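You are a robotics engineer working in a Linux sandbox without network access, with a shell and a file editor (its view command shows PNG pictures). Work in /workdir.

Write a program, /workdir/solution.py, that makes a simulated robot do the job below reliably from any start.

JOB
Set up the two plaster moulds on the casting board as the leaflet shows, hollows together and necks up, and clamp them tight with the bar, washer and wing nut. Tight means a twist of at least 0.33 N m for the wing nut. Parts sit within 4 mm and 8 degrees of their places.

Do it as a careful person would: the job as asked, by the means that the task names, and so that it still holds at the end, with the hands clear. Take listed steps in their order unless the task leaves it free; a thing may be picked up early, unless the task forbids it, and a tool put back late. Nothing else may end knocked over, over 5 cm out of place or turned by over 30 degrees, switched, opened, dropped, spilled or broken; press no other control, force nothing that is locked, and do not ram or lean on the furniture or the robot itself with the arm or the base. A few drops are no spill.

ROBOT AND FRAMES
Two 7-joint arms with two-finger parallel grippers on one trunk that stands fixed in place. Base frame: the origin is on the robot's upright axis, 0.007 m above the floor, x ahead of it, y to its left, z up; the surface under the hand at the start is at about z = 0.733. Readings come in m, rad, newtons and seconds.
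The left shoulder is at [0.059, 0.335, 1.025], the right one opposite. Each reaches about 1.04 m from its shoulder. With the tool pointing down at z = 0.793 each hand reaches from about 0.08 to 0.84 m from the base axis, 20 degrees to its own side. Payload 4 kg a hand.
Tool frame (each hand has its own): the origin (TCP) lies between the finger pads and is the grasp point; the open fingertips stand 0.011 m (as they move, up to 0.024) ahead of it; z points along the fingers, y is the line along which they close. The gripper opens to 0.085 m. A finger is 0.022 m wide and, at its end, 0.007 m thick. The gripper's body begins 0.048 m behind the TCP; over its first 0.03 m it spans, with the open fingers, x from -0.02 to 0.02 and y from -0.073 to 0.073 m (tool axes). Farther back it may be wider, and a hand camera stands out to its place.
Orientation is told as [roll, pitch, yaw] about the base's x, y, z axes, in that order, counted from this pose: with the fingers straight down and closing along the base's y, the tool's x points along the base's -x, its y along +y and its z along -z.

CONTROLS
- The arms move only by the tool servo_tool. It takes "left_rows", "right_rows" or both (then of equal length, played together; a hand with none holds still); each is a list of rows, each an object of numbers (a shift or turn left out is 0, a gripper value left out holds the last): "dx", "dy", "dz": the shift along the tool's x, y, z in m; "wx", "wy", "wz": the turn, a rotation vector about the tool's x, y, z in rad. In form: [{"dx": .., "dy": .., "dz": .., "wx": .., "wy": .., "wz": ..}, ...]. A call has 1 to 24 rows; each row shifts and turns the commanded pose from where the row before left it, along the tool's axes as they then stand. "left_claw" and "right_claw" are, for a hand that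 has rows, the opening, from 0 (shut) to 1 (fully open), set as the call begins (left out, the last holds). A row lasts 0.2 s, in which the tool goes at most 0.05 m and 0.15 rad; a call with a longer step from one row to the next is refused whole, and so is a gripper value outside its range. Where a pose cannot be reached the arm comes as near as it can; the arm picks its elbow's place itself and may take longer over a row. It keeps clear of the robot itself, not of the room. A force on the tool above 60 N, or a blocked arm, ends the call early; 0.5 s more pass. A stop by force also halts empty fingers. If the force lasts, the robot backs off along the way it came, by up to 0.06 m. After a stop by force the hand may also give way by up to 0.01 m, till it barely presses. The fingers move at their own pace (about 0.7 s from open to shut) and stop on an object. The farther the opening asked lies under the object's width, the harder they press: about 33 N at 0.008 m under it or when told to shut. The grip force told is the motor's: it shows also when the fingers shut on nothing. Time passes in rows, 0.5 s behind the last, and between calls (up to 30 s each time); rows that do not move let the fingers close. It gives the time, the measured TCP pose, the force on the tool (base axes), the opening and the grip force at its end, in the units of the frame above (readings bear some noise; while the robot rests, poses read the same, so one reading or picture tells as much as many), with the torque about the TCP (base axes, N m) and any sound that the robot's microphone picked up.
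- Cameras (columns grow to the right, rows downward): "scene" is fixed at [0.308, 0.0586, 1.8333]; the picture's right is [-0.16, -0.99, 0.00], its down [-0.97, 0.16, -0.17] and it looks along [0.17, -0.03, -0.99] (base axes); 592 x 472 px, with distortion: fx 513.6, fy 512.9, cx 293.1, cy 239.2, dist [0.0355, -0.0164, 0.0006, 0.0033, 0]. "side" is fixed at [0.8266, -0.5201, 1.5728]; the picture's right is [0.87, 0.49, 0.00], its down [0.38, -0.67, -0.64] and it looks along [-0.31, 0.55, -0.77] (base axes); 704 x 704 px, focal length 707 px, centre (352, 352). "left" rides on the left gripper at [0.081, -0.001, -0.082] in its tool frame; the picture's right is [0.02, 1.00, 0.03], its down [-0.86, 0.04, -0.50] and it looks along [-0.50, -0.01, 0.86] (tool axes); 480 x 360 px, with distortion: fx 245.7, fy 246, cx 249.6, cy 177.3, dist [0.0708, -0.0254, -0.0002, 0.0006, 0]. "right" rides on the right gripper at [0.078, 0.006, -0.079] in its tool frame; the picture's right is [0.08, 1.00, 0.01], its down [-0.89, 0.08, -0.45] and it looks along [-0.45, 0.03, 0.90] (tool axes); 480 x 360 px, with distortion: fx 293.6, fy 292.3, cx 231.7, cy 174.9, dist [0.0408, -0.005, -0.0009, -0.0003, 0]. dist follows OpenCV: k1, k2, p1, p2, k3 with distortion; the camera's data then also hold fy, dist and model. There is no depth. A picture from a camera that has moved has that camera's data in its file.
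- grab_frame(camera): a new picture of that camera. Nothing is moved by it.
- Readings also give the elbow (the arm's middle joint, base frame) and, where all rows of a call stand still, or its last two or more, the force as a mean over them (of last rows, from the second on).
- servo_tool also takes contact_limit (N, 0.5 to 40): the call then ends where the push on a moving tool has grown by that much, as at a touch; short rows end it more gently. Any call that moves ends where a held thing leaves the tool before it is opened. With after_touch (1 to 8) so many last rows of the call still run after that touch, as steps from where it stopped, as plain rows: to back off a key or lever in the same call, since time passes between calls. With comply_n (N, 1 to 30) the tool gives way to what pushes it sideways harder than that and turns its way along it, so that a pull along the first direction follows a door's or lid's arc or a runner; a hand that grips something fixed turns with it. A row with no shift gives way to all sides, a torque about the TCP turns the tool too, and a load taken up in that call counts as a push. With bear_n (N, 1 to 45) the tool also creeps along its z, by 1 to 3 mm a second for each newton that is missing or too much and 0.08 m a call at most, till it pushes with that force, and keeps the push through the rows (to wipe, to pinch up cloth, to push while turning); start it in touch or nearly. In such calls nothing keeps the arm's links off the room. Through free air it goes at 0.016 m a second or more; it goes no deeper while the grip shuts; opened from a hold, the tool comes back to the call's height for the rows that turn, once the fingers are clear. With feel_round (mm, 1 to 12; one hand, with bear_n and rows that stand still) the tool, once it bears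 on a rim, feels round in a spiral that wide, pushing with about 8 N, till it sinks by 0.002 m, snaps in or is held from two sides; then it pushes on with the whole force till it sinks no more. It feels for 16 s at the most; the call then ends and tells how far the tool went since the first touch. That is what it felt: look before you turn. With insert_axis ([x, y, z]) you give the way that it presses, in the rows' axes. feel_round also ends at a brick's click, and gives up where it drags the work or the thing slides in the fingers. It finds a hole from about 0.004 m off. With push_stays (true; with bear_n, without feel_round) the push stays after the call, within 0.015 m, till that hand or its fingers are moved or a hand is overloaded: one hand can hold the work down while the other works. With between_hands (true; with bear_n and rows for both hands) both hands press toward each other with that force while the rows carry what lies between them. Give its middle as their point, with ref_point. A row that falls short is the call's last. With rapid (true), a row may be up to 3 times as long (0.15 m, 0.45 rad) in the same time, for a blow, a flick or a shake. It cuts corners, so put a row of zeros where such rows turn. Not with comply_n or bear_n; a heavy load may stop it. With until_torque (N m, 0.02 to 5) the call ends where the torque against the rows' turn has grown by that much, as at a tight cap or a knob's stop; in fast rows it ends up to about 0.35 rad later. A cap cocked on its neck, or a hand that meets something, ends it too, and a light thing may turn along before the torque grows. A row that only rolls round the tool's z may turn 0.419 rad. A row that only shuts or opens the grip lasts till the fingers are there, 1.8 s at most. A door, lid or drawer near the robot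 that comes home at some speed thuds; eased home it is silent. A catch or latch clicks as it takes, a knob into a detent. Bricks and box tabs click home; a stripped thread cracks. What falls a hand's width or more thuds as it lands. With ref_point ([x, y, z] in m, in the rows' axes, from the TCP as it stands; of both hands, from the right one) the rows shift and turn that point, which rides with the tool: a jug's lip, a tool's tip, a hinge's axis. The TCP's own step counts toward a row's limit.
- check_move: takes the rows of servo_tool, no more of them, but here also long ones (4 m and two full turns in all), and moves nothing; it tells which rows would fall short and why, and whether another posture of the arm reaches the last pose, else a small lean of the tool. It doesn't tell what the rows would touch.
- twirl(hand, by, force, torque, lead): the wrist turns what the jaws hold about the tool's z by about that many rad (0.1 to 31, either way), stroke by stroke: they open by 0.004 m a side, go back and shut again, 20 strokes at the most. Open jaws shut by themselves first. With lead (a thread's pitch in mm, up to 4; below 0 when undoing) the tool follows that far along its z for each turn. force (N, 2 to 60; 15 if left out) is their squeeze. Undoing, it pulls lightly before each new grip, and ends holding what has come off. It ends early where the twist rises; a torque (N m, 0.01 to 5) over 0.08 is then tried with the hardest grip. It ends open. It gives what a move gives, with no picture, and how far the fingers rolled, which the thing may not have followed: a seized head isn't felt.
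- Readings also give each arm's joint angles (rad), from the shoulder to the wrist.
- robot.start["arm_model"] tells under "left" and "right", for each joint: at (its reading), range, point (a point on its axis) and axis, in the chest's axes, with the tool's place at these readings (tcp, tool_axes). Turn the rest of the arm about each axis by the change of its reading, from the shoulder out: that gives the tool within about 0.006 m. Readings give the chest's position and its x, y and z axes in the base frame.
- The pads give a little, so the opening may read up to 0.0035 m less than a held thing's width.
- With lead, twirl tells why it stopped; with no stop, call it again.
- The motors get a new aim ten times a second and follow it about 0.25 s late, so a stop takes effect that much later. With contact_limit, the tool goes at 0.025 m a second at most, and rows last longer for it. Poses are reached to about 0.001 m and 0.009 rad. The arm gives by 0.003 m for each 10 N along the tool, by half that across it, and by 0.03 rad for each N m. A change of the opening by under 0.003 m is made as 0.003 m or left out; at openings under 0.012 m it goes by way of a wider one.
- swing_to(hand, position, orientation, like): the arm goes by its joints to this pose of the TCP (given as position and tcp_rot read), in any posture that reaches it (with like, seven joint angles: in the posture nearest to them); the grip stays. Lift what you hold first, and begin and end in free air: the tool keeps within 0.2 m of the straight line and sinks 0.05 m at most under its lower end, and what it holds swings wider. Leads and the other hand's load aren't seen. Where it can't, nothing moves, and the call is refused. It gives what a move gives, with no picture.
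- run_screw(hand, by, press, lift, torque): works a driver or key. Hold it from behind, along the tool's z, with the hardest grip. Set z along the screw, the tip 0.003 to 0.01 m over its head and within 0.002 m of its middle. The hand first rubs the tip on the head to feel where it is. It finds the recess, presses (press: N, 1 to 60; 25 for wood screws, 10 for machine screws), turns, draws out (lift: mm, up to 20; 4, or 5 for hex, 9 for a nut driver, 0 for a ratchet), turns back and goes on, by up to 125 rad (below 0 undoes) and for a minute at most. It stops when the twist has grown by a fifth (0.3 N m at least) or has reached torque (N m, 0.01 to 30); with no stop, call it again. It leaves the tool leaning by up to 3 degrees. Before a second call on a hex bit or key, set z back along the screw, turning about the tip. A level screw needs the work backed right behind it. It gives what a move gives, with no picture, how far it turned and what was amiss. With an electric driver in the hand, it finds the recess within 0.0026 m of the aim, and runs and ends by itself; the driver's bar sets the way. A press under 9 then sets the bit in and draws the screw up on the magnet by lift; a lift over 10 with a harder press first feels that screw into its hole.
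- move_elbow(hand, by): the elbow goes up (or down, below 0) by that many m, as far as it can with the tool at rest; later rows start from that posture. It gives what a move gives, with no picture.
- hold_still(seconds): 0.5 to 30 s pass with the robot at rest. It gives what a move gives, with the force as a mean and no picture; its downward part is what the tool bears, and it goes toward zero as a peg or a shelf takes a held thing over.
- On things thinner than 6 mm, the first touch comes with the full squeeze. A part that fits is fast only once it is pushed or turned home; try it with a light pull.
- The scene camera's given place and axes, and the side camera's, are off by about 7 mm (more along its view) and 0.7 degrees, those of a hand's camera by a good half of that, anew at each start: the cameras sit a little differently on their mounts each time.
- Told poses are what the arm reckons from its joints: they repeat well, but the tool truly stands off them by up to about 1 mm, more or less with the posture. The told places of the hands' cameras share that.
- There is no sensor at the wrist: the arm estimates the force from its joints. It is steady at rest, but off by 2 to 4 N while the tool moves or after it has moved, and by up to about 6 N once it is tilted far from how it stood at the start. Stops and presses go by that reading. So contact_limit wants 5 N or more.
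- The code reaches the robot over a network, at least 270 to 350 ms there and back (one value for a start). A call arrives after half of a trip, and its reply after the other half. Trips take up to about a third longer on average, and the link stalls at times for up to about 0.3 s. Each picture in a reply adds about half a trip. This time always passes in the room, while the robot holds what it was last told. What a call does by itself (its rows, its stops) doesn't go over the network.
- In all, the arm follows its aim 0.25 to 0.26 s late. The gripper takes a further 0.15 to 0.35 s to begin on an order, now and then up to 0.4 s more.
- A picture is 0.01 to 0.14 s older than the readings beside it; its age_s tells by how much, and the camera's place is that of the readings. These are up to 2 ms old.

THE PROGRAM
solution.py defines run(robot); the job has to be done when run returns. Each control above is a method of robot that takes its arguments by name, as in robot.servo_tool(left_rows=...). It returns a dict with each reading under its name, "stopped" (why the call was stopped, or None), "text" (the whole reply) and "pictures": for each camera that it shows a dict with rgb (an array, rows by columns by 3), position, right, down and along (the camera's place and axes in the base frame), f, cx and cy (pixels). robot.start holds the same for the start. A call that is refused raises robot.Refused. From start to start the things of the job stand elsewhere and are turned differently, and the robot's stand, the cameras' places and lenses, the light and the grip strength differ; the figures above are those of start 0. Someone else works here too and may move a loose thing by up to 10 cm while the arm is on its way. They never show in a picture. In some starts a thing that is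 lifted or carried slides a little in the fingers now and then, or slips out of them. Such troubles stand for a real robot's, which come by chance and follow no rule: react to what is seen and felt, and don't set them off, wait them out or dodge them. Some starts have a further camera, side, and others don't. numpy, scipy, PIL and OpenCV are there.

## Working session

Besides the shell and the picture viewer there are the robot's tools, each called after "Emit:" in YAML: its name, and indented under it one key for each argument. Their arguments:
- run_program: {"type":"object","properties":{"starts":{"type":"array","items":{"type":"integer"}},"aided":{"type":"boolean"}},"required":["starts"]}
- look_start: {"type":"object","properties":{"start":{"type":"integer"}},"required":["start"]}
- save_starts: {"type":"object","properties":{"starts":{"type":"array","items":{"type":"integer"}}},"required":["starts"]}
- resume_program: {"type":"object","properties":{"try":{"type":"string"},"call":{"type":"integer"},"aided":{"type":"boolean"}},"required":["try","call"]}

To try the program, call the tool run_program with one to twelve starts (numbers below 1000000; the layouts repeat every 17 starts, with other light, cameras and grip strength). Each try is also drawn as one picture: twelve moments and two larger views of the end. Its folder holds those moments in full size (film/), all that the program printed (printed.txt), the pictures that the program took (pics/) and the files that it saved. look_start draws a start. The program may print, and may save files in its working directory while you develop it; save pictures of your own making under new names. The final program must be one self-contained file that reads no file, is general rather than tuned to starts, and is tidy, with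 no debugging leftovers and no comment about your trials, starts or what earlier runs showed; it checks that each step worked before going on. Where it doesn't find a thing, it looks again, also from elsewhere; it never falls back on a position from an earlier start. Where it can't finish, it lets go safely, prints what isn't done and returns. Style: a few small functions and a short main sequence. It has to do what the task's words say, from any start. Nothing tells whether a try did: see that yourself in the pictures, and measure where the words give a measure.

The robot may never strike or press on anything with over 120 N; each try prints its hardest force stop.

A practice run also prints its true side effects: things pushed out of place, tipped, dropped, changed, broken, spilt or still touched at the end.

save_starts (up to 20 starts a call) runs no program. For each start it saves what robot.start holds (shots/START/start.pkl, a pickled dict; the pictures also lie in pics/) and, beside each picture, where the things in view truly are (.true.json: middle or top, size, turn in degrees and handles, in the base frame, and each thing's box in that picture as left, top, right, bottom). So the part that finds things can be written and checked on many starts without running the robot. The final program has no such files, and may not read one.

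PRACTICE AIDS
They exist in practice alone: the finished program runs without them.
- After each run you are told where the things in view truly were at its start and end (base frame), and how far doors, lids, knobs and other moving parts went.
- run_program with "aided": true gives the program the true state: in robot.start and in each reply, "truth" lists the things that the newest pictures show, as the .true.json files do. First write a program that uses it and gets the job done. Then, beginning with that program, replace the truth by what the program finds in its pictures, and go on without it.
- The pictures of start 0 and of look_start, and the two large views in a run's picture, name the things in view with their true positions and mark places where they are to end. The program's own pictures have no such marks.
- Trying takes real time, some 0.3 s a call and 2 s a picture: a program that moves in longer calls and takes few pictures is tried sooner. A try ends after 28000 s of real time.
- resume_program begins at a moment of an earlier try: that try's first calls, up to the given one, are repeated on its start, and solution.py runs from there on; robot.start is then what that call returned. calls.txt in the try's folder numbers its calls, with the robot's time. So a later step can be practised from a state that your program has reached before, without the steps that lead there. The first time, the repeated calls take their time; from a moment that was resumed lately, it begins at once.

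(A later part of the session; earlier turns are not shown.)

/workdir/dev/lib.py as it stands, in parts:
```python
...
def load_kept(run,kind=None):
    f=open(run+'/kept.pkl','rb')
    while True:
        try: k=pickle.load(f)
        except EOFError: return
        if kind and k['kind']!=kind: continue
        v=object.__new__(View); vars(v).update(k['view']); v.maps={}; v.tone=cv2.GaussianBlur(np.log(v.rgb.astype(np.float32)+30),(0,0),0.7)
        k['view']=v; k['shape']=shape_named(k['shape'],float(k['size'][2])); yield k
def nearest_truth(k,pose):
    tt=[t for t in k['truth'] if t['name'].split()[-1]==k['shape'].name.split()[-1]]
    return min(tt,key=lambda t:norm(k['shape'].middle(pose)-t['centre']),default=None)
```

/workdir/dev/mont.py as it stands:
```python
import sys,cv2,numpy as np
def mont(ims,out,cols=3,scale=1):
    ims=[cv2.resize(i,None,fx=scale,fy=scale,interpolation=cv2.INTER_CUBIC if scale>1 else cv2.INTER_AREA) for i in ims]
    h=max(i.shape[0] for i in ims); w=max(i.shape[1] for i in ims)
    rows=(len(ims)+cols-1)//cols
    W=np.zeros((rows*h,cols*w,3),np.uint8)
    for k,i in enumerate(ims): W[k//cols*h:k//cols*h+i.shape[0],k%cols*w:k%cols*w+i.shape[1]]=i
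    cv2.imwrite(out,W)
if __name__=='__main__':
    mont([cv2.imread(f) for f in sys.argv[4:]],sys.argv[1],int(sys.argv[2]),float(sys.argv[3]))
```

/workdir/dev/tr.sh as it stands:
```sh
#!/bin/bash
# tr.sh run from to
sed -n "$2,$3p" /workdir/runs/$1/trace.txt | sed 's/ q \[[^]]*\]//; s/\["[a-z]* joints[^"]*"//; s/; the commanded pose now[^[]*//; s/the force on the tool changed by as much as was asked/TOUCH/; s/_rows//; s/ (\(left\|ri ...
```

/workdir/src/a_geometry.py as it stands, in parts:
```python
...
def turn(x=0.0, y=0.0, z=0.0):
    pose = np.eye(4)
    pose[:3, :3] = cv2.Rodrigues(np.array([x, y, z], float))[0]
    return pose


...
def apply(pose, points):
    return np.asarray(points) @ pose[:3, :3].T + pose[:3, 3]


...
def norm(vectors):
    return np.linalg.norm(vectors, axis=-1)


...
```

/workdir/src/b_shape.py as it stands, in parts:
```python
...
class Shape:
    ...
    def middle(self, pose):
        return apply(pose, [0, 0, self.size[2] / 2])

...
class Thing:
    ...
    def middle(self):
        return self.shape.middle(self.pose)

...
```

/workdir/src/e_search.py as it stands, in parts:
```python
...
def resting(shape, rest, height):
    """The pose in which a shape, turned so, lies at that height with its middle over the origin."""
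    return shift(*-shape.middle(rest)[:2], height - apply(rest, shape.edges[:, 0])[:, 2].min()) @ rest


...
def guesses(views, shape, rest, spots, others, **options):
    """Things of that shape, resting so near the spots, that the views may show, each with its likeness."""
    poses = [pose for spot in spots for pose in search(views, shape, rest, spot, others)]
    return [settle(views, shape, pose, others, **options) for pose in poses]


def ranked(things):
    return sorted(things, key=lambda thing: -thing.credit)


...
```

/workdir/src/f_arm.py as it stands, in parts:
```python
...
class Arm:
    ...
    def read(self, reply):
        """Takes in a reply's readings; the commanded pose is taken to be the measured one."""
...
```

```bash
cd /workdir && export OMP_NUM_THREADS=1 OPENBLAS_NUM_THREADS=1; bash dev/tr.sh 028_start141 247 251 170; bash dev/tr.sh 028_start141 258 260 170; awk -F'[][]' '$2>=245 && $2<=260' runs/028_start141/log.txt | cut -c1-110; bash dev/tr.sh 028_start143 303 305 170;  bash dev/tr.sh 028_start153 247 249 170; python3 dev/mont.py /tmp/m.png 3 0.5 runs/028_start141/o248_held.jpg runs/028_start141/o248_track.jpg runs/028_start145/o298_held.jpg runs/028_start145/o311_review.jpg runs/028_start145/o339_review.jpg runs/028_start152/o330_review.jpg
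```

```text
247 servo {left: (2, [-0.0, -0.1, 21.6, -0.2, 0.6, -1.1]), contact_limit: 7} -> t606 [484.3 184.5 935.1] F [0.0, -1.4, 1.9] T [0.13, 0.01, 0.2] o 0.0248 g 80.2  ]
248 look {camera: left}
249 servo {left: (1, [-0.0, -0.2, 5.6, 0.2, 0.3, -2.4]), contact_limit: 7} -> t608 [484.3 184.5 929.2] F [-0.4, -1.7, 0.1] T [0.13, -0.15, 0.2] o 0.0248 g 79.6  ]
250 servo {left: (14, [-0.1, -0.1, 26.9, -0.0, 1.5, -1.8]), contact_limit: 7} -> t610 [483.9 184.5 923.7] F [-0.4, -2.2, 0.3] T [0.31, -0.13, 0.22] o 0.0248 g 79.4 stoppe
251 servo {left: (11, [0.2, -0.1, 21.3, -0.0, 3.0, -3.6]), contact_limit: 11} -> t612 [484.  184.4 923.9] F [-0.6, -2.1, 0.8] T [0.34, -0.13, 0.19] o 0.0248 g 79.6 stoppe
258 servo {left: (1, [0.5, -0.1, 5.8, -1.8, -1.0, -0.9]), contact_limit: 7} -> t620 [484.1 184.7 929.9] F [0.5, -1.7, 1.1] T [0.28, 0.04, 0.09] o 0.0248 g 79.7  ]
259 servo {left: (14, [0.2, -0.1, 27.1, 0.9, 2.5, 3.6]), contact_limit: 7} -> t622 [484.  184.6 923.8] F [1.6, -1.1, 1.2] T [0.19, 0.32, 0.05] o 0.0248 g 79.7 stopped in 
260 servo {left: (11, [0.6, -0.3, 21.2, 1.8, 5.0, 7.3]), contact_limit: 11} -> t624 [484.2 184.4 924. ] F [1.0, -1.8, 1.2] T [0.28, 0.21, 0.04] o 0.0248 g 79.8 stopped in
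[245]    held washer share 0.71 [-1.2 -0.1  0.1  0.4 -1.2 -0. ]
[245]        err [-1.3 -0.3 -2.1] yaw 0.0 tilt 0.1/0
[245]    track 0.73 err [-0.3 -0.7 -0.1] yaw -0.4 tilt 0.0/0
[248]    held washer share 0.67 [-0.2  0.1  0.5 -0.4  0.3 -0. ]
[248]        err [-2.1  0.4 -1.8] yaw 0.0 tilt 0.1/0
[248]    track 0.78 err [-0.3 -0.5 -0.1] yaw -0.3 tilt 0.0/0
[250]    over seat 18.8 stopped in row 6 (left hand): the force on the tool changed by as much as was asked; t
[251]    over seat 19.0 stopped in row 5 (left hand): the force on the tool changed by as much as was asked; t
[254]    held washer share 0.71 [ 0.3  0.  -0.2 -0.1 -1.  -0. ]
[254]        err [-1.6 -0.3 -1.8] yaw 0.0 tilt 0.2/0
[254]    track 0.73 err [-0.3 -0.4 -0.1] yaw -0.3 tilt 0.0/0
[257]    held washer share 0.68 [-0.8 -0.1  0.4  0.3 -1.1  0. ]
[257]        err [-1.4 -0.3 -2.5] yaw 0.0 tilt 0.3/0
[257]    track 0.77 err [-0.2 -0.2 -0.1] yaw -0.3 tilt 0.0/0
[259]    over seat 18.7 stopped in row 7 (left hand): the force on the tool changed by as much as was asked; t
[260]    over seat 18.9 stopped in row 4 (left hand): the force on the tool changed by as much as was asked; t
303 servo {left: (1, [-1.5, 0.1, 6.2, -1.4, 0.6, -2.8]), contact_limit: 7} -> t777 [538.4  50.  936.2] F [0.4, -2.4, 0.7] T [0.33, -0.01, 0.07] o 0.0259 g 64.4  ]
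304 servo {left: (14, [-7.3, 0.0, 26.3, -1.2, -0.7, -3.4]), contact_limit: 7} -> t780 [538.   49.8 930.3] F [1.8, 0.0, 1.0] T [0.0, 0.23, -0.16] o 0.0259 g 65.0 stopped i
305 servo {left: (11, [-5.3, -0.0, 20.5, 2.1, -3.3, 5.7]), contact_limit: 11} -> t782 [538.1  49.7 910.1] F [0.3, 0.0, 1.2] T [0.08, 0.07, 0.02] o 0.0259 g 64.5  ]
247 servo {right: (1, [-0.4, -0.1, 5.9, -0.0, 1.2, 0.4]), contact_limit: 7} -> t628 [627.7  44.  927.7] F [2.4, 0.5, 0.2] T [-0.13, 0.5, 0.01] o 0.0265 g 87.8  ]
248 servo {right: (14, [-3.0, -0.0, 27.5, -0.1, -0.7, 0.5]), contact_limit: 7} -> t630 [627.4  43.8 922.1] F [1.5, 0.4, -0.6] T [-0.07, 0.4, -0.16] o 0.0265 g 87.6 stoppe
249 servo {right: (12, [-2.6, 0.0, 22.3, -0.1, -0.4, 1.0]), contact_limit: 11} -> t634 [627.2  43.9 901.4] F [-0.3, -0.2, 3.7] T [-0.05, 0.1, 0.13] o 0.0265 g 87.8  ]
```

View /tmp/m.png

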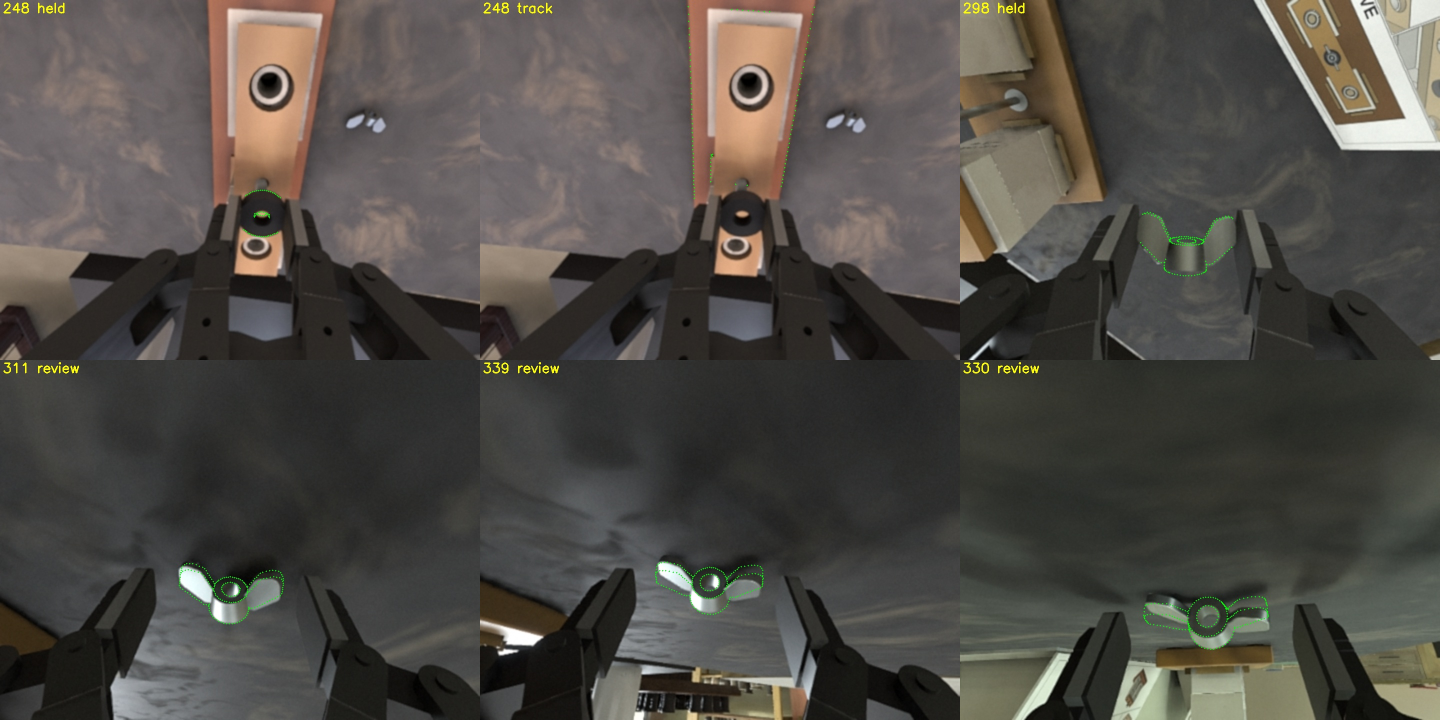

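```bash
cd /workdir && export OMP_NUM_THREADS=1 OPENBLAS_NUM_THREADS=1 && cat > /tmp/t3.py <<'E'
exec(open('/workdir/dev/state.py').read())
for run in sorted(glob.glob('runs/02[2-8]_start*')):
    try: K=[k for k in load_kept(run,'review') if k['shape'].name=='wing nut']
    except Exception as e: continue
    out=[]
    for k in K:
        t=nearest_truth(k,k['pose'])
        if not t or not 80<t['tilt']<112 or norm(k['shape'].middle(k['pose'])-t['centre'])>0.02: continue
        s=k['shape']; v=k['view']; table=apply(k['pose'],s.edges[:,0])[:,2].min()
        c=[]
        for r in (-12,-8,-4,0,4,8,12):
            g=ranked(guesses([v],s,resting(s,s.rests[2]@turn(z=np.radians(r)),table),[s.middle(k['pose'])],()))
            if g: c.append((g[0].credit,r,g[0].score,g[0].share))
        z=[x for x in c if x[1]==0] or [(0,0,0,0)]
        if c: out.append('%d:%d(%.0f/%.0f)'%(k['n'],max(c)[1],max(c)[0],z[0][0]))
    if out: print(run[5:],*out)
E
python3 /tmp/t3.py
```

```text
024_start63 311:12(82/72) 313:8(72/57) 315:12(52/31) 382:12(33/9) 384:12(78/40) 386:12(50/6) 390:8(74/60) 392:8(80/66) 394:12(60/33) 396:12(46/6) 432:12(71/63) 434:12(69/36) 436:12(48/7) 459:12(39/35) 461:12(73/31) 463:12(46/5) 486:12(37/35) 488:12(64/31) 494:12(72/33) 498:4(79/64) 500:8(66/48) 502:8(45/23)
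027_start133 342:8(77/67) 344:12(70/34) 346:-4(6/4) 370:12(79/67) 372:12(57/39) 374:8(6/4) 397:12(87/80) 399:12(58/40) 401:-4(6/4) 424:8(83/70) 426:12(64/53) 428:12(47/36)
027_start135 357:-12(78/60) 359:-8(78/53) 361:-12(47/27) 432:12(98/79) 434:12(92/69) 436:12(54/29)
028_start145 307:8(82/77) 309:-8(78/63) 311:-12(38/11) 337:-12(68/50) 339:-4(5/3) 362:-12(89/75) 364:-12(81/63) 366:-12(53/43)
028_start152 292:-12(83/68) 294:-12(68/56) 296:-8(46/25) 328:-12(61/27) 330:12(5/3) 353:-8(78/68) 355:-12(74/59) 357:-12(47/27)
```

```bash
cd /workdir && wc -l src/*.py && cat src/a_geometry.py src/b_shape.py
```

```text
   75 src/a_geometry.py
  194 src/b_shape.py
  161 src/d_view.py
  332 src/e_search.py
  139 src/f_arm.py
  133 src/g_plan.py
  246 src/h_bench.py
  282 src/i_work.py
 1562 total
"""Sets up two plaster moulds on the casting board and clamps them with bar, washer and wing nut.

Things are found by fitting their edges to the pictures of the hand cameras. A pose is a 4 x 4 matrix in the
base frame; a part's own frame has its origin in the middle of its underside.
"""
import collections
import contextlib
import copy
import dataclasses
import functools
import itertools

import cv2
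import numpy as np
from scipy.spatial.transform import Rotation

MM = 1e-3
UP = np.array([0.0, 0.0, 1.0])
RANDOM = np.random.default_rng(0)


# ---------------------------------------------------------------- poses

def shift(x=0.0, y=0.0, z=0.0):
    pose = np.eye(4)
    pose[:3, 3] = x, y, z
    return pose


def turn(x=0.0, y=0.0, z=0.0):
    pose = np.eye(4)
    pose[:3, :3] = cv2.Rodrigues(np.array([x, y, z], float))[0]
    return pose


def nudge(six):
    return shift(*six[:3]) @ turn(*six[3:6])


def level(x, y, z, yaw=0.0):
    return shift(x, y, z) @ turn(z=yaw)


def inv(pose):
    return np.linalg.inv(pose)


def apply(pose, points):
    return np.asarray(points) @ pose[:3, :3].T + pose[:3, 3]


def rotvec(pose):
    return Rotation.from_matrix(pose[:3, :3]).as_rotvec()


def yaw_of(pose):
    return np.arctan2(pose[1, 0], pose[0, 0])


def bearing(vector):
    return np.arctan2(vector[1], vector[0])


def norm(vectors):
    return np.linalg.norm(vectors, axis=-1)


def unit(vectors):
    return vectors / np.maximum(norm(vectors), 1e-12)[..., None]


def dot(a, b):
    return np.sum(a * b, -1)


# ---------------------------------------------------------------- shapes

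BLOCK_RESTS = [(0, 90), (90, 0), (0, 180)]
ON_EDGE, TOPPLING = [(90, 0)], [(52, 0), (-52, 0)]
ACROSS_X, ACROSS_Y, ACROSS_Z = turn(z=np.pi / 2), turn(), turn(x=np.pi / 2)


class Shape:
    """Points on a thing's edges, with the faces that meet there, and boxes that fill it. Drawn in mm."""

    def __init__(self, name, size, stuff, period, rests=(), leans=(), pits=()):
        self.name, self.stuff = name, stuff
        self.size = np.array(size) * MM
        self.period = period                # the smallest turn about z that leaves it looking the same
        self.rests = [turn(*np.radians(rest)) for rest in [(0, 0), *rests]]     # how it can lie on the table
        self.leans = [turn(*np.radians(lean)) for lean in [(0, 0), *leans]]     # from which it falls upright
        self.pits = np.array(pits, float).reshape(-1, 3) * MM                   # mouths of holes that look dark
        self.edges = np.zeros((0, 4, 3))    # point, direction, two face normals
        self.smooth = np.zeros(0, bool)     # edges that show in outline only
        self.boxes = np.zeros((0, 2, 3))
        self.pinches = []

    def pinch(self, way, width, height, bite, cost=0.0):
        """It can be held across that way's y axis at this height, with the fingertips up to bite beyond."""
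        self.pinches.append((way, np.array([width, height, bite]) * MM, cost))
        return self

    def edge(self, a, b, face1, face2, smooth=False):
        count = int(np.ceil(norm(b - a) / max(1.5, self.size.max() / MM / 45)))
        rows = [[(a + (b - a) * (i + 0.5) / count) * MM, unit(b - a), face1, face2] for i in range(count)]
        self.edges = np.concatenate([self.edges, rows])
        self.smooth = np.append(self.smooth, [smooth] * count)

    def wall(self, feet, heads, rounded=False):
        """A wall between two outlines, with the material on their left."""
        faces = unit(np.cross(feet[1:] - feet[:-1], heads[:-1] - feet[:-1]))
        lid = np.round(unit(heads.mean(0) - feet.mean(0)))
        for i, face in enumerate(faces):
            self.edge(heads[i], heads[i + 1], face, lid)
            self.edge(feet[i], feet[i + 1], face, -lid)
            if i or np.allclose(feet[0], feet[-1]):
                self.edge(feet[i], heads[i], face, faces[i - 1], rounded)
        return self

    def line(self, outline, face=UP):
        for a, b in zip(outline, outline[1:]):
            self.edge(a, b, face, face)
        return self

    def fill(self, length, width, low, high, x=0.0, y=0.0):
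        box = [[x - length / 2, y - width / 2, low], [x + length / 2, y + width / 2, high]]
        self.boxes = np.concatenate([self.boxes, np.array([box]) * MM])
        return self

    def block(self, length, width, low, high, x=0.0, y=0.0):
        self.wall(rectangle(length, width, low, x, y), rectangle(length, width, high, x, y))
        return self.fill(length, width, low, high, x, y)

    def cone(self, radius, low, top_radius, high):
        for a, b in ((1.84, 0.76), (1.4, 1.4), (0.76, 1.84)):
            self.fill(a * top_radius, b * top_radius, low, high)
        return self.wall(circle(radius, low), circle(top_radius, high), rounded=True)

    def without(self, where):
        keep = ~where(*(self.edges[:, 0].T / MM))
        self.edges, self.smooth = self.edges[keep], self.smooth[keep]
        return self

    def rescale(self, factor):
        for lengths in (self.size, self.boxes, self.pits, self.edges[:, 0], *(pinch[1] for pinch in self.pinches)):
            lengths *= factor

    def middle(self, pose):
        return apply(pose, [0, 0, self.size[2] / 2])

    def nudged(self, pose, six):
        """The pose, shifted and turned about the shape's middle."""
        return shift(*self.middle(pose)) @ nudge(six) @ shift(*-self.middle(pose)) @ pose


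@dataclasses.dataclass(eq=False)
class Thing:
    shape: Shape
    pose: np.ndarray
    score: float = 0.0      # its likeness to the pictures, from 0 to 1
    share: float = 0.0      # of its edges, how many were found in them
    credit: float = 0.0     # ranks it against other readings of the same pictures

    def middle(self):
        return self.shape.middle(self.pose)

    def upright(self):
        return self.pose[2, 2] > 0.9


def rectangle(length, width, z, x=0.0, y=0.0):
    corners = np.array([[-1, -1, 0], [1, -1, 0], [1, 1, 0], [-1, 1, 0], [-1, -1, 0]])
    return corners * [length / 2, width / 2, 0] + [x, y, z]


def circle(radius, z, x=0.0, share=1.0):
    angles = np.linspace(-np.pi, np.pi, int(24 * share) + 1) * share
    return np.column_stack([x + radius * np.cos(angles), radius * np.sin(angles), z + 0 * angles])


def board_shape():
    board = Shape("casting board", (256, 120, 175.6), "wood", np.pi).block(254.5, 118.8, 0, 19.4)
    for x in (-66, 66):
        for side in (-1, 1):
            board.block(56.1, 6.2, 19.4, 26.6, x, 32.7 * side).block(6.2, 40.2, 19.4, 26.6, x + 43.7 * side)
    return board.cone(3.4, 22, 3.4, 130).cone(4.1, 130, 4.1, 173).line(circle(11.2, 22)).line(circle(3, 175.5))


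def foot_shape():
    foot = Shape("mould foot", (76, 54, 25), "white", np.pi, BLOCK_RESTS)
    foot.wall(rectangle(76, 54, 0), rectangle(76, 54, 25)).line(rectangle(64.2, 42.3, 25)).line(circle(11, 15.6))
    for side in (-1, 1):
        foot.fill(76, 5.8, 15, 25, y=24.1 * side).fill(5.8, 54, 15, 25, x=35.1 * side)
    return foot.fill(76, 54, 0, 15).pinch(ACROSS_Y, 54, 18, 8).pinch(ACROSS_X, 76, 18, 8, cost=0.5)


def half_shape():
    """The hollow faces -x."""
    half = Shape("mould half", (38, 54, 85.3), "white", 2 * np.pi, [*BLOCK_RESTS, (0, -90), (-90, 0)])
    half.block(38.1, 54.2, 9.4, 75.7).fill(29.3, 36.6, 0, 85.3, -4.4)
    half.wall(rectangle(29.3, 36.6, 0, -4.4), rectangle(31.8, 41.5, 9.4, -3.15))
    half.wall(rectangle(31.8, 41.5, 75.7, -3.15), rectangle(29.3, 36.6, 85.3, -4.4))
    half.without(lambda x, y, z: (x < -19) & (np.abs(y) < np.where(z > 85, 8, np.where(z < 0.1, 11, 20.5))))
    half.line(circle(7.9, 85.3, -19, 0.5)).line(circle(10.75, 0, -19, 0.5), -UP)
    vase = ((10.75, 0), (15, 10), (17.3, 22), (17.8, 34), (13.7, 51), (7.5, 63), (6.5, 74), (7.9, 85.3))
    for side in (-1, 1):
        half.line(np.array([[-19.05, radius * side, z] for radius, z in vase]), np.array([-1, 0, 0]))
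    for height, cost in ((64, 0.0), (42, 0.3), (21, 0.5)):
        half.pinch(ACROSS_Y, 54.2, height, 10, cost)
    return half.pinch(ACROSS_X, 38.1, 64, 10, cost=0.5)


def collar_shape():
    collar = Shape("mould collar", (76, 54, 34.8), "white", np.pi, BLOCK_RESTS, pits=[0, 0, 34.8])
    collar.block(76, 54, 0, 25).cone(12.5, 25, 11.1, 34.8).line(circle(7.7, 34.8)).line(rectangle(64.2, 42.3, 0), -UP)
    return collar.pinch(ACROSS_Y, 54, 14, 10).pinch(ACROSS_X, 76, 14, 10, cost=0.5)


def bar_shape():
    bar = Shape("clamp bar", (196, 42, 14), "wood", np.pi, ON_EDGE, TOPPLING, pits=[[-66, 0, 7], [66, 0, 7]])
    for z, face in ((13.8, UP), (0, -UP)):
        bar.line(circle(4.55, z), face).line(circle(13.5, z, -66), face).line(circle(13.5, z, 66), face)
    return bar.block(196.1, 42.2, 0, 13.8).pinch(ACROSS_Y, 42.2, 8, 5.5).pinch(ACROSS_Z, 13.8, 6.9, -7)


def washer_shape():
    washer = Shape("washer", (28, 28, 9), "dark", 0.0, ON_EDGE, TOPPLING, pits=circle(1.5, 7)[::6])
    washer.wall(circle(14, 0), circle(14, 8.8)).wall(circle(4.4, 0.4)[::-1], circle(4.4, 8.2)[::-1])
    washer.smooth[:] = True
    for yaw in np.arange(8) * np.pi / 8:
        washer.pinch(turn(z=yaw), 27.5, 5, 3.3).fill(6.6, 6.6, 0, 8.8, 9.2 * np.cos(2 * yaw), 9.2 * np.sin(2 * yaw))
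    return washer


def nut_shape():
    """The wings spread along y."""
    nut = Shape("wing nut", (19, 45.4, 23.7), "steel", np.pi, [(0, 115), (0, 98.5), (0, 180)], [(0, -20), (0, 20)])
    nut.cone(9.5, 0, 7.7, 12).line(circle(4.2, 0), -UP).line(circle(4.2, 12))
    wing = np.array([[0, 8.8, 2.5], [0, 11.3, 2.5], [0, 22.7, 13], [0, 22, 21], [0, 20.5, 23], [0, 18, 23.7],
                     [0, 12.5, 21.8], [0, 7.3, 12]])
    for outline, y in ((wing, 1), (wing[::-1] * [1, -1, 1], -1)):
        nut.wall(outline - [2, 0, 0], outline + [2, 0, 0], rounded=True)
        nut.fill(4, 9, 13, 21.5, y=17.2 * y).fill(4, 8.5, 8.5, 15, y=13.3 * y).fill(4, 6, 4, 12, y=9.8 * y)
    return nut.pinch(ACROSS_Y, 45.4, 17, 8)


def finger_shape():
    """The edges of the open fingers that the hand's camera sees, in the tool frame."""
    fingers = Shape("fingers", (22, 30, 38), "dark", np.pi)
    for side in (-1, 1):
        for line in ([[-10.85, 42.6, -24], [-10.85, 42.6, 7]], [[-8, 42.6, 11.15], [8, 42.6, 11.15]]):
            fingers.line(np.array(line) * [1, side, 1], np.array([0, -side, 0]))
        for line in ([[11, 44.05, -24], [11, 44.05, 7]], [[11, 49.25, 7], [11, 49.25, -26.15], [11, 44.3, -26.15]]):
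            fingers.line(np.array(line) * [1, side, 1], np.array([1, 0, 0]))
    return fingers


def leaflet_shape():
    """Its origin is the middle of its front edge, from which it leans back along +x."""
    leaflet = Shape("leaflet", (193, 420, 120), "white", 2 * np.pi)
    for k in range(1, 27):
        leaflet.fill(193 - 5.1 * k, 419, 10 * k - 10, 10 * k, x=96.5 + 2.55 * k)
    return leaflet.line(np.array([[61, 210, 121.0], [0, 210, 1], [0, -210, 1], [61, -210, 121]]))


def corners(boxes):
    return np.stack([np.where(pick, boxes[:, 0], boxes[:, 1]) for pick in itertools.product((0, 1), repeat=3)], 1)
```

```bash
cd /workdir && cat src/e_search.py
```

```text
# ---------------------------------------------------------------- searching pictures

LIKELY = {"wood": 0.55, "white": 0.48, "steel": 0.46, "dark": 0.4}      # the likeness from which a thing counts as seen
CERTAIN = 0.66      # the likeness that leaves no doubt
AGAIN = 0.85        # how much of the usual likeness will do for a thing that was seen there before
FOUND = 0.3         # the share of its edges from which a fitted thing counts as seen
PLAIN = 0.39        # the same, where the edges of its neighbours may stand in for its own
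SURE = 0.52         # the same, where the thing may be anywhere
ROUGH_TABLE = 0.735


def stuff_map(view, stuff):
    """How much each pixel looks like that material, from 0 to 1, judged against the dark table."""
    if not view.maps:
        rgb = cv2.GaussianBlur(view.rgb.astype(np.float32) + 4, (0, 0), 0.8)
        low, high = np.percentile(rgb.mean(2), [20, 45])
        rgb /= rgb[(rgb.mean(2) >= low) & (rgb.mean(2) <= high)].mean(0)
        wood = np.clip((rgb[..., 0] / rgb[..., 2] - 1.2) / 0.2, 0, 1)
        dark = np.clip((1.75 - rgb.mean(2)) / 0.45, 0, 1)
        contrast = cv2.morphologyEx(view.tone.mean(2), cv2.MORPH_GRADIENT, np.ones((3, 3)))
        view.maps = {"wood": wood, "white": (1 - dark) * (1 - wood), "dark": dark * (1 - wood), "steel": 1 - wood,
                     "busy": np.clip(contrast / 0.2, 0, 1) ** 2}
    return view.maps[stuff]


def direction_maps(tone):
    """How clearly an edge lies near each cell, for eight directions of its normal."""
    du, dv = (cv2.Sobel(tone, cv2.CV_32F, *order, scale=1 / 8) for order in ((1, 0), (0, 1)))
    across = np.array([np.sum((du * np.cos(a) + dv * np.sin(a)) ** 2, 2) for a in np.arange(8) * np.pi / 8])
    along = np.roll(across, 4, 0)
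    maps = np.maximum(across - 2 * along, 0) / (across + along + 0.025 ** 2)
    return [(one + cv2.dilate(one, np.ones((3, 3)))) / 2 for one in maps]


def tile_layers(view, stuff, centre, cell, half, others):
    """The view on a level grid: edges by direction, the material, the background, what shows at all, and pits."""
    def grid(fine):
        ticks = ((np.arange((2 * half + 1) * fine) + 0.5) / fine - half - 0.5) * cell
        return centre + np.stack([*np.meshgrid(ticks, ticks), np.zeros((len(ticks),) * 2)], -1)

    eye, points, size = view.pose[:3, 3], grid(1).reshape(-1, 3), (2 * half + 1,) * 2
    pixels = view.project(grid(int(np.clip(np.ceil(cell * view.focal[0] / norm(centre - eye)), 1, 4))))
    tone, material, dark = (cv2.resize(view.sample(pixels, image), size, interpolation=cv2.INTER_AREA)
                            for image in (view.tone, stuff_map(view, stuff), stuff_map(view, "dark")))
    shown = (view.inside(view.project(points)) & ~view.covered(points, others)).reshape(size)
    known = view.covered(2 * points - eye, others).reshape(size)
    pit = np.clip((cv2.blur(tone, (half | 1,) * 2) - tone).mean(2) / 0.15 - 0.5, 0.4 * known, 1)
    return np.array([*direction_maps(tone), material, np.maximum(dark, 0.7 * known), shown, pit], np.float32) * shown


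def tile_marks(eye, shape, pose, centre, cell):
    """The layers and cells in which a shape's edges, its material and its background should show."""
    def flat(points):
        return eye + (points - eye) * (centre[2] - eye[2]) / np.minimum(points[:, 2:] - eye[2], -MM)

    own_eye = apply(inv(pose), eye)
    edges = facing_edges(shape, own_eye, every=len(shape.edges) // 260 + 1)
    points = flat(apply(pose, edges[:, 0]))
    normals = np.cross(UP, unit(flat(apply(pose, edges[:, 0] + 0.1 * MM * edges[:, 1])) - points))
    flanks = np.concatenate([(points + normals * side * shape.size.max())[::2] for side in (-0.06, 0.06)])
    inner = hidden(own_eye, apply(inv(pose), 2 * flanks - eye), shape.boxes)
    directions = np.round(np.arctan2(normals[:, 1], normals[:, 0]) / np.pi * 8).astype(int) % 8
    pits = (11, flat(apply(pose, shape.pits))) if len(shape.pits) and pose[2, 2] > 0.9 else (10, points[::8])
    return [(layer, np.round((spots - centre)[:, :2].T / cell).astype(int))
            for layer, spots in ((directions, points), (8, flanks[inner]), (9, flanks[~inner]), pits)]


def clearest(views, shape, pose, others):
    """Up to three views that show the place best."""
    views = sorted(views, key=lambda view: view.offside(pose[:3, 3]))
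    return list(itertools.islice((view for view in views if view.shows(shape, pose, others) > 0.3), 3))


def tile_scores(views, shape, poses, centre, cell, cells, others):
    """From 0 to 1, how well the clearest views bear out each pose, shifted by up to so many cells."""
    margin = int(0.75 * norm(shape.size) / cell)
    found, shown = np.zeros((2, len(poses), 4, 2 * cells + 1, 2 * cells + 1), np.float32)
    needed = np.ones((len(poses), 4, 1, 1))
    for view in clearest(views, shape, poses[0], others):
        layers = tile_layers(view, shape.stuff, centre, cell, cells + margin, others)
        windows = np.lib.stride_tricks.sliding_window_view(layers, found.shape[2:], axis=(1, 2))
        for i, pose in enumerate(poses):
            for k, (layer, spots) in enumerate(tile_marks(view.pose[:3, 3], shape, pose, centre, cell)):
                u, v = np.clip(spots + margin, 0, 2 * margin)
                found[i, k] += windows[layer, v, u].sum(0)
                shown[i, k] += windows[10, v, u].sum(0)
                needed[i, k] = 0.7 * len(u) + 0.1
    return np.prod(np.minimum(found / np.maximum(shown, needed) * np.reshape([1, 1.4, 1.1, 2], (4, 1, 1)), 1), 1)


def middle_of(shape, pose):
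    """The point over a shape's middle at the height of most edges that show from above."""
    middle = shape.middle(pose)
    return np.append(middle[:2], np.median(apply(pose, facing_edges(shape, apply(inv(pose), middle + UP))[:, 0])[:, 2]))


def looks_like(views, stuff, points):
    """How far the views show that material at an array of points, from -1 to 1; 0 where none shows the point."""
    total = count = 0
    for view in views:
        pixels = view.project(points)
        shown = view.inside(pixels) * view.sample(pixels / 8, view.free)
        total, count = total + shown * (2 * view.sample(pixels, stuff_map(view, stuff)) - 1), count + shown
    return total / np.maximum(count, 1)


def likely_spots(views, shape, height, others, most):
    """The places, clear of the other things, where something of the shape's size and material stands out."""
    cell, small = 4 * MM, shape.stuff in ("dark", "steel")
    grid = np.mgrid[0.17:0.92:cell, -0.7:0.7:cell, :1].T[0] + UP * height
    total, count = np.zeros((2, *grid.shape[:2]), np.float32)
    for view in views:
        pixels = view.project(grid)
        shown = view.inside(pixels)
        shown[shown.copy()] = ~view.covered(2 * grid[shown] - view.pose[:3, 3], others)
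        shown = cv2.erode(np.float32(shown), np.ones((3, 3)))
        total += shown * view.sample(pixels, stuff_map(view, "busy" if small else shape.stuff))
        count += shown
    width = np.median(shape.size) / 3 / cell
    near, around = (cv2.GaussianBlur(total, (0, 0), w) / (cv2.GaussianBlur(count, (0, 0), w) + doubt)
                    for w, doubt in ((width, 0.5), (2.5 * width, 0.01)))
    likely = near - around
    peaks = (likely == cv2.dilate(likely, np.ones((int(4 * width) | 1,) * 2))) & (likely > (0.02 if small else 0.08))
    return grid[peaks][np.argsort(-likely[peaks])[:most]]


def search(views, shape, rest, spot, others=()):
    """The likeliest poses near a spot of a shape that rests so, turned any way."""
    cell, cells, middle = max(shape.size.max() / 40, 1.2 * MM), 12, middle_of(shape, rest)
    period = shape.period if abs(rest[2, 2]) > 0.99 else 2 * np.pi
    centre = np.append(spot[:2], middle[2])
    poses = [level(*centre, yaw) @ shift(*-middle) @ rest for yaw in np.arange(0, period or 0.1, np.pi / 20)]
    scores = tile_scores(views, shape, poses, centre, cell, cells, others)
    by_yaw = scores.max((1, 2))
    tops = (by_yaw >= np.maximum(np.roll(by_yaw, 1), np.roll(by_yaw, -1))) & (by_yaw > max(0.85 * by_yaw.max(), 0.15))
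    return [shift(*(np.array(cv2.minMaxLoc(scores[k])[3]) - cells) * cell) @ poses[k]
            for k in sorted(np.flatnonzero(tops), key=lambda k: -by_yaw[k])[:4]]


def twin(shape, pose, like):
    """Of the poses in which the shape looks the same as in this one, the nearest to like."""
    spin = yaw_of(inv(pose) @ like)
    return pose @ turn(z=np.round(spin / shape.period) * shape.period if shape.period else spin)


def apart(shape, pose, other):
    """About how far the points of a shape move between two poses."""
    swung = norm(rotvec(inv(twin(shape, pose, other)) @ other)) * shape.size[:2].max() / 2
    return norm(shape.middle(pose) - shape.middle(other)) + swung


def likeness(views, shape, pose, others=()):
    """From 0 to 1, how well the views bear out that the shape lies there."""
    return tile_scores(views, shape, [pose], middle_of(shape, pose), max(shape.size.max() / 80, MM), 0, others).max()


def settle(views, shape, pose, others=(), rise=0.5 * MM, lean=1e-4, reaches=(5, 3, 2, 2)):
    """Refines a pose, and rates the thing that stands there."""
    def place(x):
        return [shape.nudged(pose, x)] * 3

    sightings = [(view, shape, others) for view in clearest(views, shape, pose, others)]
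    if not sightings:
        return Thing(shape, pose)
    spin = 0.2 if shape.period or pose[2, 2] < 0.9 else 1e-4
    x, share = fit(sightings, place, [0.01, 0.01, rise, lean, lean, spin], reaches)
    pose = place(x)[0]
    score = likeness(views, shape, pose, others)
    detail = np.mean([len(facing_edges(shape, apply(inv(pose), view.pose[:3, 3]))) for view, _, _ in sightings])
    return Thing(shape, pose, score, share, score * detail * share ** 2)


def found_again(views, thing, others):
    """Refits a known thing. Its edges alone may vouch for it, as it may stand before any background."""
    again = settle(views, thing.shape, thing.pose, others, reaches=(7, 5, 3, 2, 2))
    return dataclasses.replace(again, score=max(again.score, again.share - 0.1))


def resting(shape, rest, height):
    """The pose in which a shape, turned so, lies at that height with its middle over the origin."""
    return shift(*-shape.middle(rest)[:2], height - apply(rest, shape.edges[:, 0])[:, 2].min()) @ rest


def overlaps(thing, others, margin=0.0):
    """Whether much of the thing lies inside one of the others, widened by the margin."""
    points = 0.8 * apply(thing.pose, thing.shape.edges[::4, :1]) + 0.2 * thing.middle()
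    for other in others:
        local, (low, high) = apply(inv(other.pose), points), other.shape.boxes.swapaxes(0, 1)
        if np.all((local > low - margin) & (local < high + margin), 2).any(1).mean() > 0.1:
            return True
    return False


def guesses(views, shape, rest, spots, others, **options):
    """Things of that shape, resting so near the spots, that the views may show, each with its likeness."""
    poses = [pose for spot in spots for pose in search(views, shape, rest, spot, others)]
    return [settle(views, shape, pose, others, **options) for pose in poses]


def ranked(things):
    return sorted(things, key=lambda thing: -thing.credit)


def seen_twice(views, thing, others):
    """Whether two views show the place, as what lies on the floor can pass for a part in a single one."""
    return len(clearest(views, thing.shape, thing.pose, others)) >= min(len(views), 2)


def find_things(views, wanted, table, others):
    """Finds as many of the wanted shapes on the table as the views show, the plainest first."""
    found, wanted, margin = [], list(wanted), np.array([3, 3, 20]) * MM
    for stuff, any_rest in itertools.product(LIKELY, (False, True)):
        enough = LIKELY[stuff] if any_rest else CERTAIN
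        count, known, tried = sum(shape.stuff == stuff for shape in wanted), others + found, []
        for shape in (shape for shape in dict.fromkeys(wanted) if shape.stuff == stuff and (any_rest or count > 1)):
            for rest in (resting(shape, rest, table) for rest in shape.rests[:None if any_rest else 1]):
                spots = likely_spots(views, shape, middle_of(shape, rest)[2], known, count + 7)
                tried += guesses(views, shape, rest, spots, known)
        for thing in ranked(thing for thing in tried if thing.share > SURE and seen_twice(views, thing, known)):
            if thing.score > enough and thing.shape in wanted and not overlaps(thing, others + found, margin):
                found.append(thing)
                wanted.remove(thing.shape)
    return found


def spots_on(support, shape):
    """Spots all over the top of a thing, as close together as a search for the shape needs them."""
    counts = np.ceil(support.shape.size[:2] / max(0.6 * shape.size.max(), 0.029))
    grid = (np.mgrid[:counts[0], :counts[1]].reshape(2, -1).T + 0.5) / counts - 0.5
    return apply(support.pose, [[*spot, support.shape.boxes[0, 1, 2]] for spot in grid * support.shape.size[:2]])


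def find_propped(views, shape, table, supports, others):
    """Looks for a shape that has come to lie on one of the supports, or leans on something."""
    def best(count):
        above = (thing for thing in tried if apply(thing.pose, shape.edges[:, 0])[:, 2].min() > table - 6 * MM)
        return ranked(t for t in above if not overlaps(t, others) and seen_twice(views, t, others))[:count]

    tried, free = [], {"rise": 0.01, "lean": 0.2, "reaches": (8, 6, 4, 3, 2, 2)}
    spots = [[x, y, table] for x, y, _ in likely_spots(views, shape, table + shape.size.min(), others, 6)]
    spots += [spot for support in supports for spot in spots_on(support, shape)]
    for rest, spot in itertools.product(shape.rests, spots):
        tried += guesses(views, shape, resting(shape, rest, spot[2]), [spot], others, **free)
    for thing, lean in itertools.product(best(6), ((0.3, 0), (-0.3, 0), (0, 0.3), (0, -0.3))):
        tried += guesses(views, shape, shape.nudged(thing.pose, [0, 0, 0, *lean]), [thing.middle()], others, **free)
    for thing in best(4):
        for _ in range(8):
            tried.append(thing := settle(views, shape, thing.pose, others, **free))
    return [thing for thing in best(1) if thing.score > LIKELY[shape.stuff] and thing.share > PLAIN]


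def find_leaflet(views, table):
    """Tries poses of the leaflet for no paper just outside its outline, and no bare table inside."""
    leaflet = leaflet_shape()
    outline = leaflet.edges[::5]
    inward = unit(np.cross(outline[:, 1], [0.89, 0, -0.45]))
    best = np.array([[0.7, 0.0, 0.0]])
    for spread, count, gap in (([0.35, 0.5, 0.7], 20000, 0.04), ([0.03, 0.08, 0.15], 10000, 0.015),
                               ([0.015, 0.03, 0.05], 5000, 0.005)):
        tried = RANDOM.choice(best, count) + RANDOM.uniform(-1, 1, (count, 3)) * spread
        (x, y, yaw), score = tried.T[..., None], 0
        for weight, stuff, depth in ((0.2, "dark", -gap), (-0.2, "white", -gap), (-0.3, "dark", gap),
                                     (-0.3, "dark", 0.08)):
            a, b, c = (outline[:, 0] + depth * inward).T
            points = [x + a * np.cos(yaw) - b * np.sin(yaw), y + a * np.sin(yaw) + b * np.cos(yaw), table + c + 0 * x]
            score = score + weight * looks_like(views, stuff, np.stack(points, -1)).mean(1)
        best = tried[np.argsort(-score)[:30]]
    return Thing(leaflet, level(*best[0, :2], table, best[0, 2]), score.max()) if score.max() > 0.35 else None


def find_board(views, shape, heights, rise):
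    """The board, standing within about rise of one of the heights."""
    spots = likely_spots(views, shape, np.mean(heights) + 0.02, (), 5)
    tried = ranked(thing for height in heights
                   for thing in guesses(views, shape, shift(z=height), spots, (), rise=rise, reaches=(8, 6, 4, 3)))
    return tried[0] if tried and tried[0].score > 0.25 else None


def calibrate(views, arms, board, pose):
    """Fits the cameras' places on the hands to the board and the open fingers.

    Returns the board's pose, its size against the drawing, and the share of edges that was found.
    """
    def place(x):
        for arm, six in zip(arms, x[5:17].reshape(2, 6)):
            arm.correction = nudge(six)
        for view, slack in zip(views, x[17:].reshape(-1, 3)):
            view.pose = shift(*slack) @ view.told @ view.arm.correction
        tools = [shift(*slack) @ view.tool for view, slack in zip(views, x[17:].reshape(-1, 3))]
        return [pose @ level(*x[:4]) @ np.diag([1 + x[4]] * 3 + [1])] * len(views) + tools

    sightings = [(view, shape, ()) for shape in (board, finger_shape()) for view in views]
    spread = [0.01, 0.01, 0.015, 0.1, 0.07] + ([3 * MM] * 3 + [0.006] * 3) * 2 + [0.15 * MM] * 3 * len(views)
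    x, _ = fit(sightings[:len(views)], place, spread, (14, 10, 8, 6, 4, 3, 2))
    x, share = fit(sightings, place, spread, (12, 8, 6, 4, 3, 2, 2), start=x)
    place(x)
    return pose @ level(*x[:4]), 1 + x[4], share


def track(views, group, others):
    """Refits things that move as one on the level; returns the share of their edges that was found."""
    root, poses = group[0].pose, [thing.pose for thing in group]
    sightings = [(view, thing.shape, [t for t in others if t is not thing]) for view in views for thing in group]

    def place(x):
        return [root @ level(*x) @ inv(root) @ pose for pose in poses] * len(views)

    fits = [fit(sightings, place, [3 * MM, 3 * MM, 0.05 * MM, 0.03], (6, 4, 3, 2, 2), [*start, 0, 0])
            for start in itertools.product((0, -6 * MM, 6 * MM), repeat=2)]
    x, share = max(((x, share - 10 * max(norm(x[:2]) - 2 * MM, 0)) for x, share in fits), key=lambda pair: pair[1])
    if share > FOUND:
        for thing, pose in zip(group, place(x)):
            thing.pose = pose
    return share


def held_pose(view, shape, grasp):
    """Refits the tool's pose on a held shape, which may have slid or swung between the pads."""
    def place(x):
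        return [view.tool @ shift(z=0.01) @ nudge(x) @ shift(z=-0.01) @ inv(grasp)]

    STATE['prior'] = grasp  # DEV
    best, spread = (0.0, None), [2 * MM, 0.2 * MM, 3 * MM, 0.004, 0.015, 0.004]
    for pitch, across, out in itertools.product((0, -0.15, 0.15), (0, -5 * MM, 5 * MM), (0, 4 * MM, 8 * MM, -4 * MM)):
        x, share = fit([(view, shape, ())], place, spread, (8, 6, 4, 3, 2, 2), [across, 0, out, 0, pitch, 0])
        best = max(best, (share, x), key=lambda pair: pair[0])
        if share > 0.6:
            break
    log("   held", shape.name, "share %.2f" % best[0], best[1] * 1000)  # DEV
    return inv(place(best[1])[0]) @ view.tool if best[0] > FOUND else None
```

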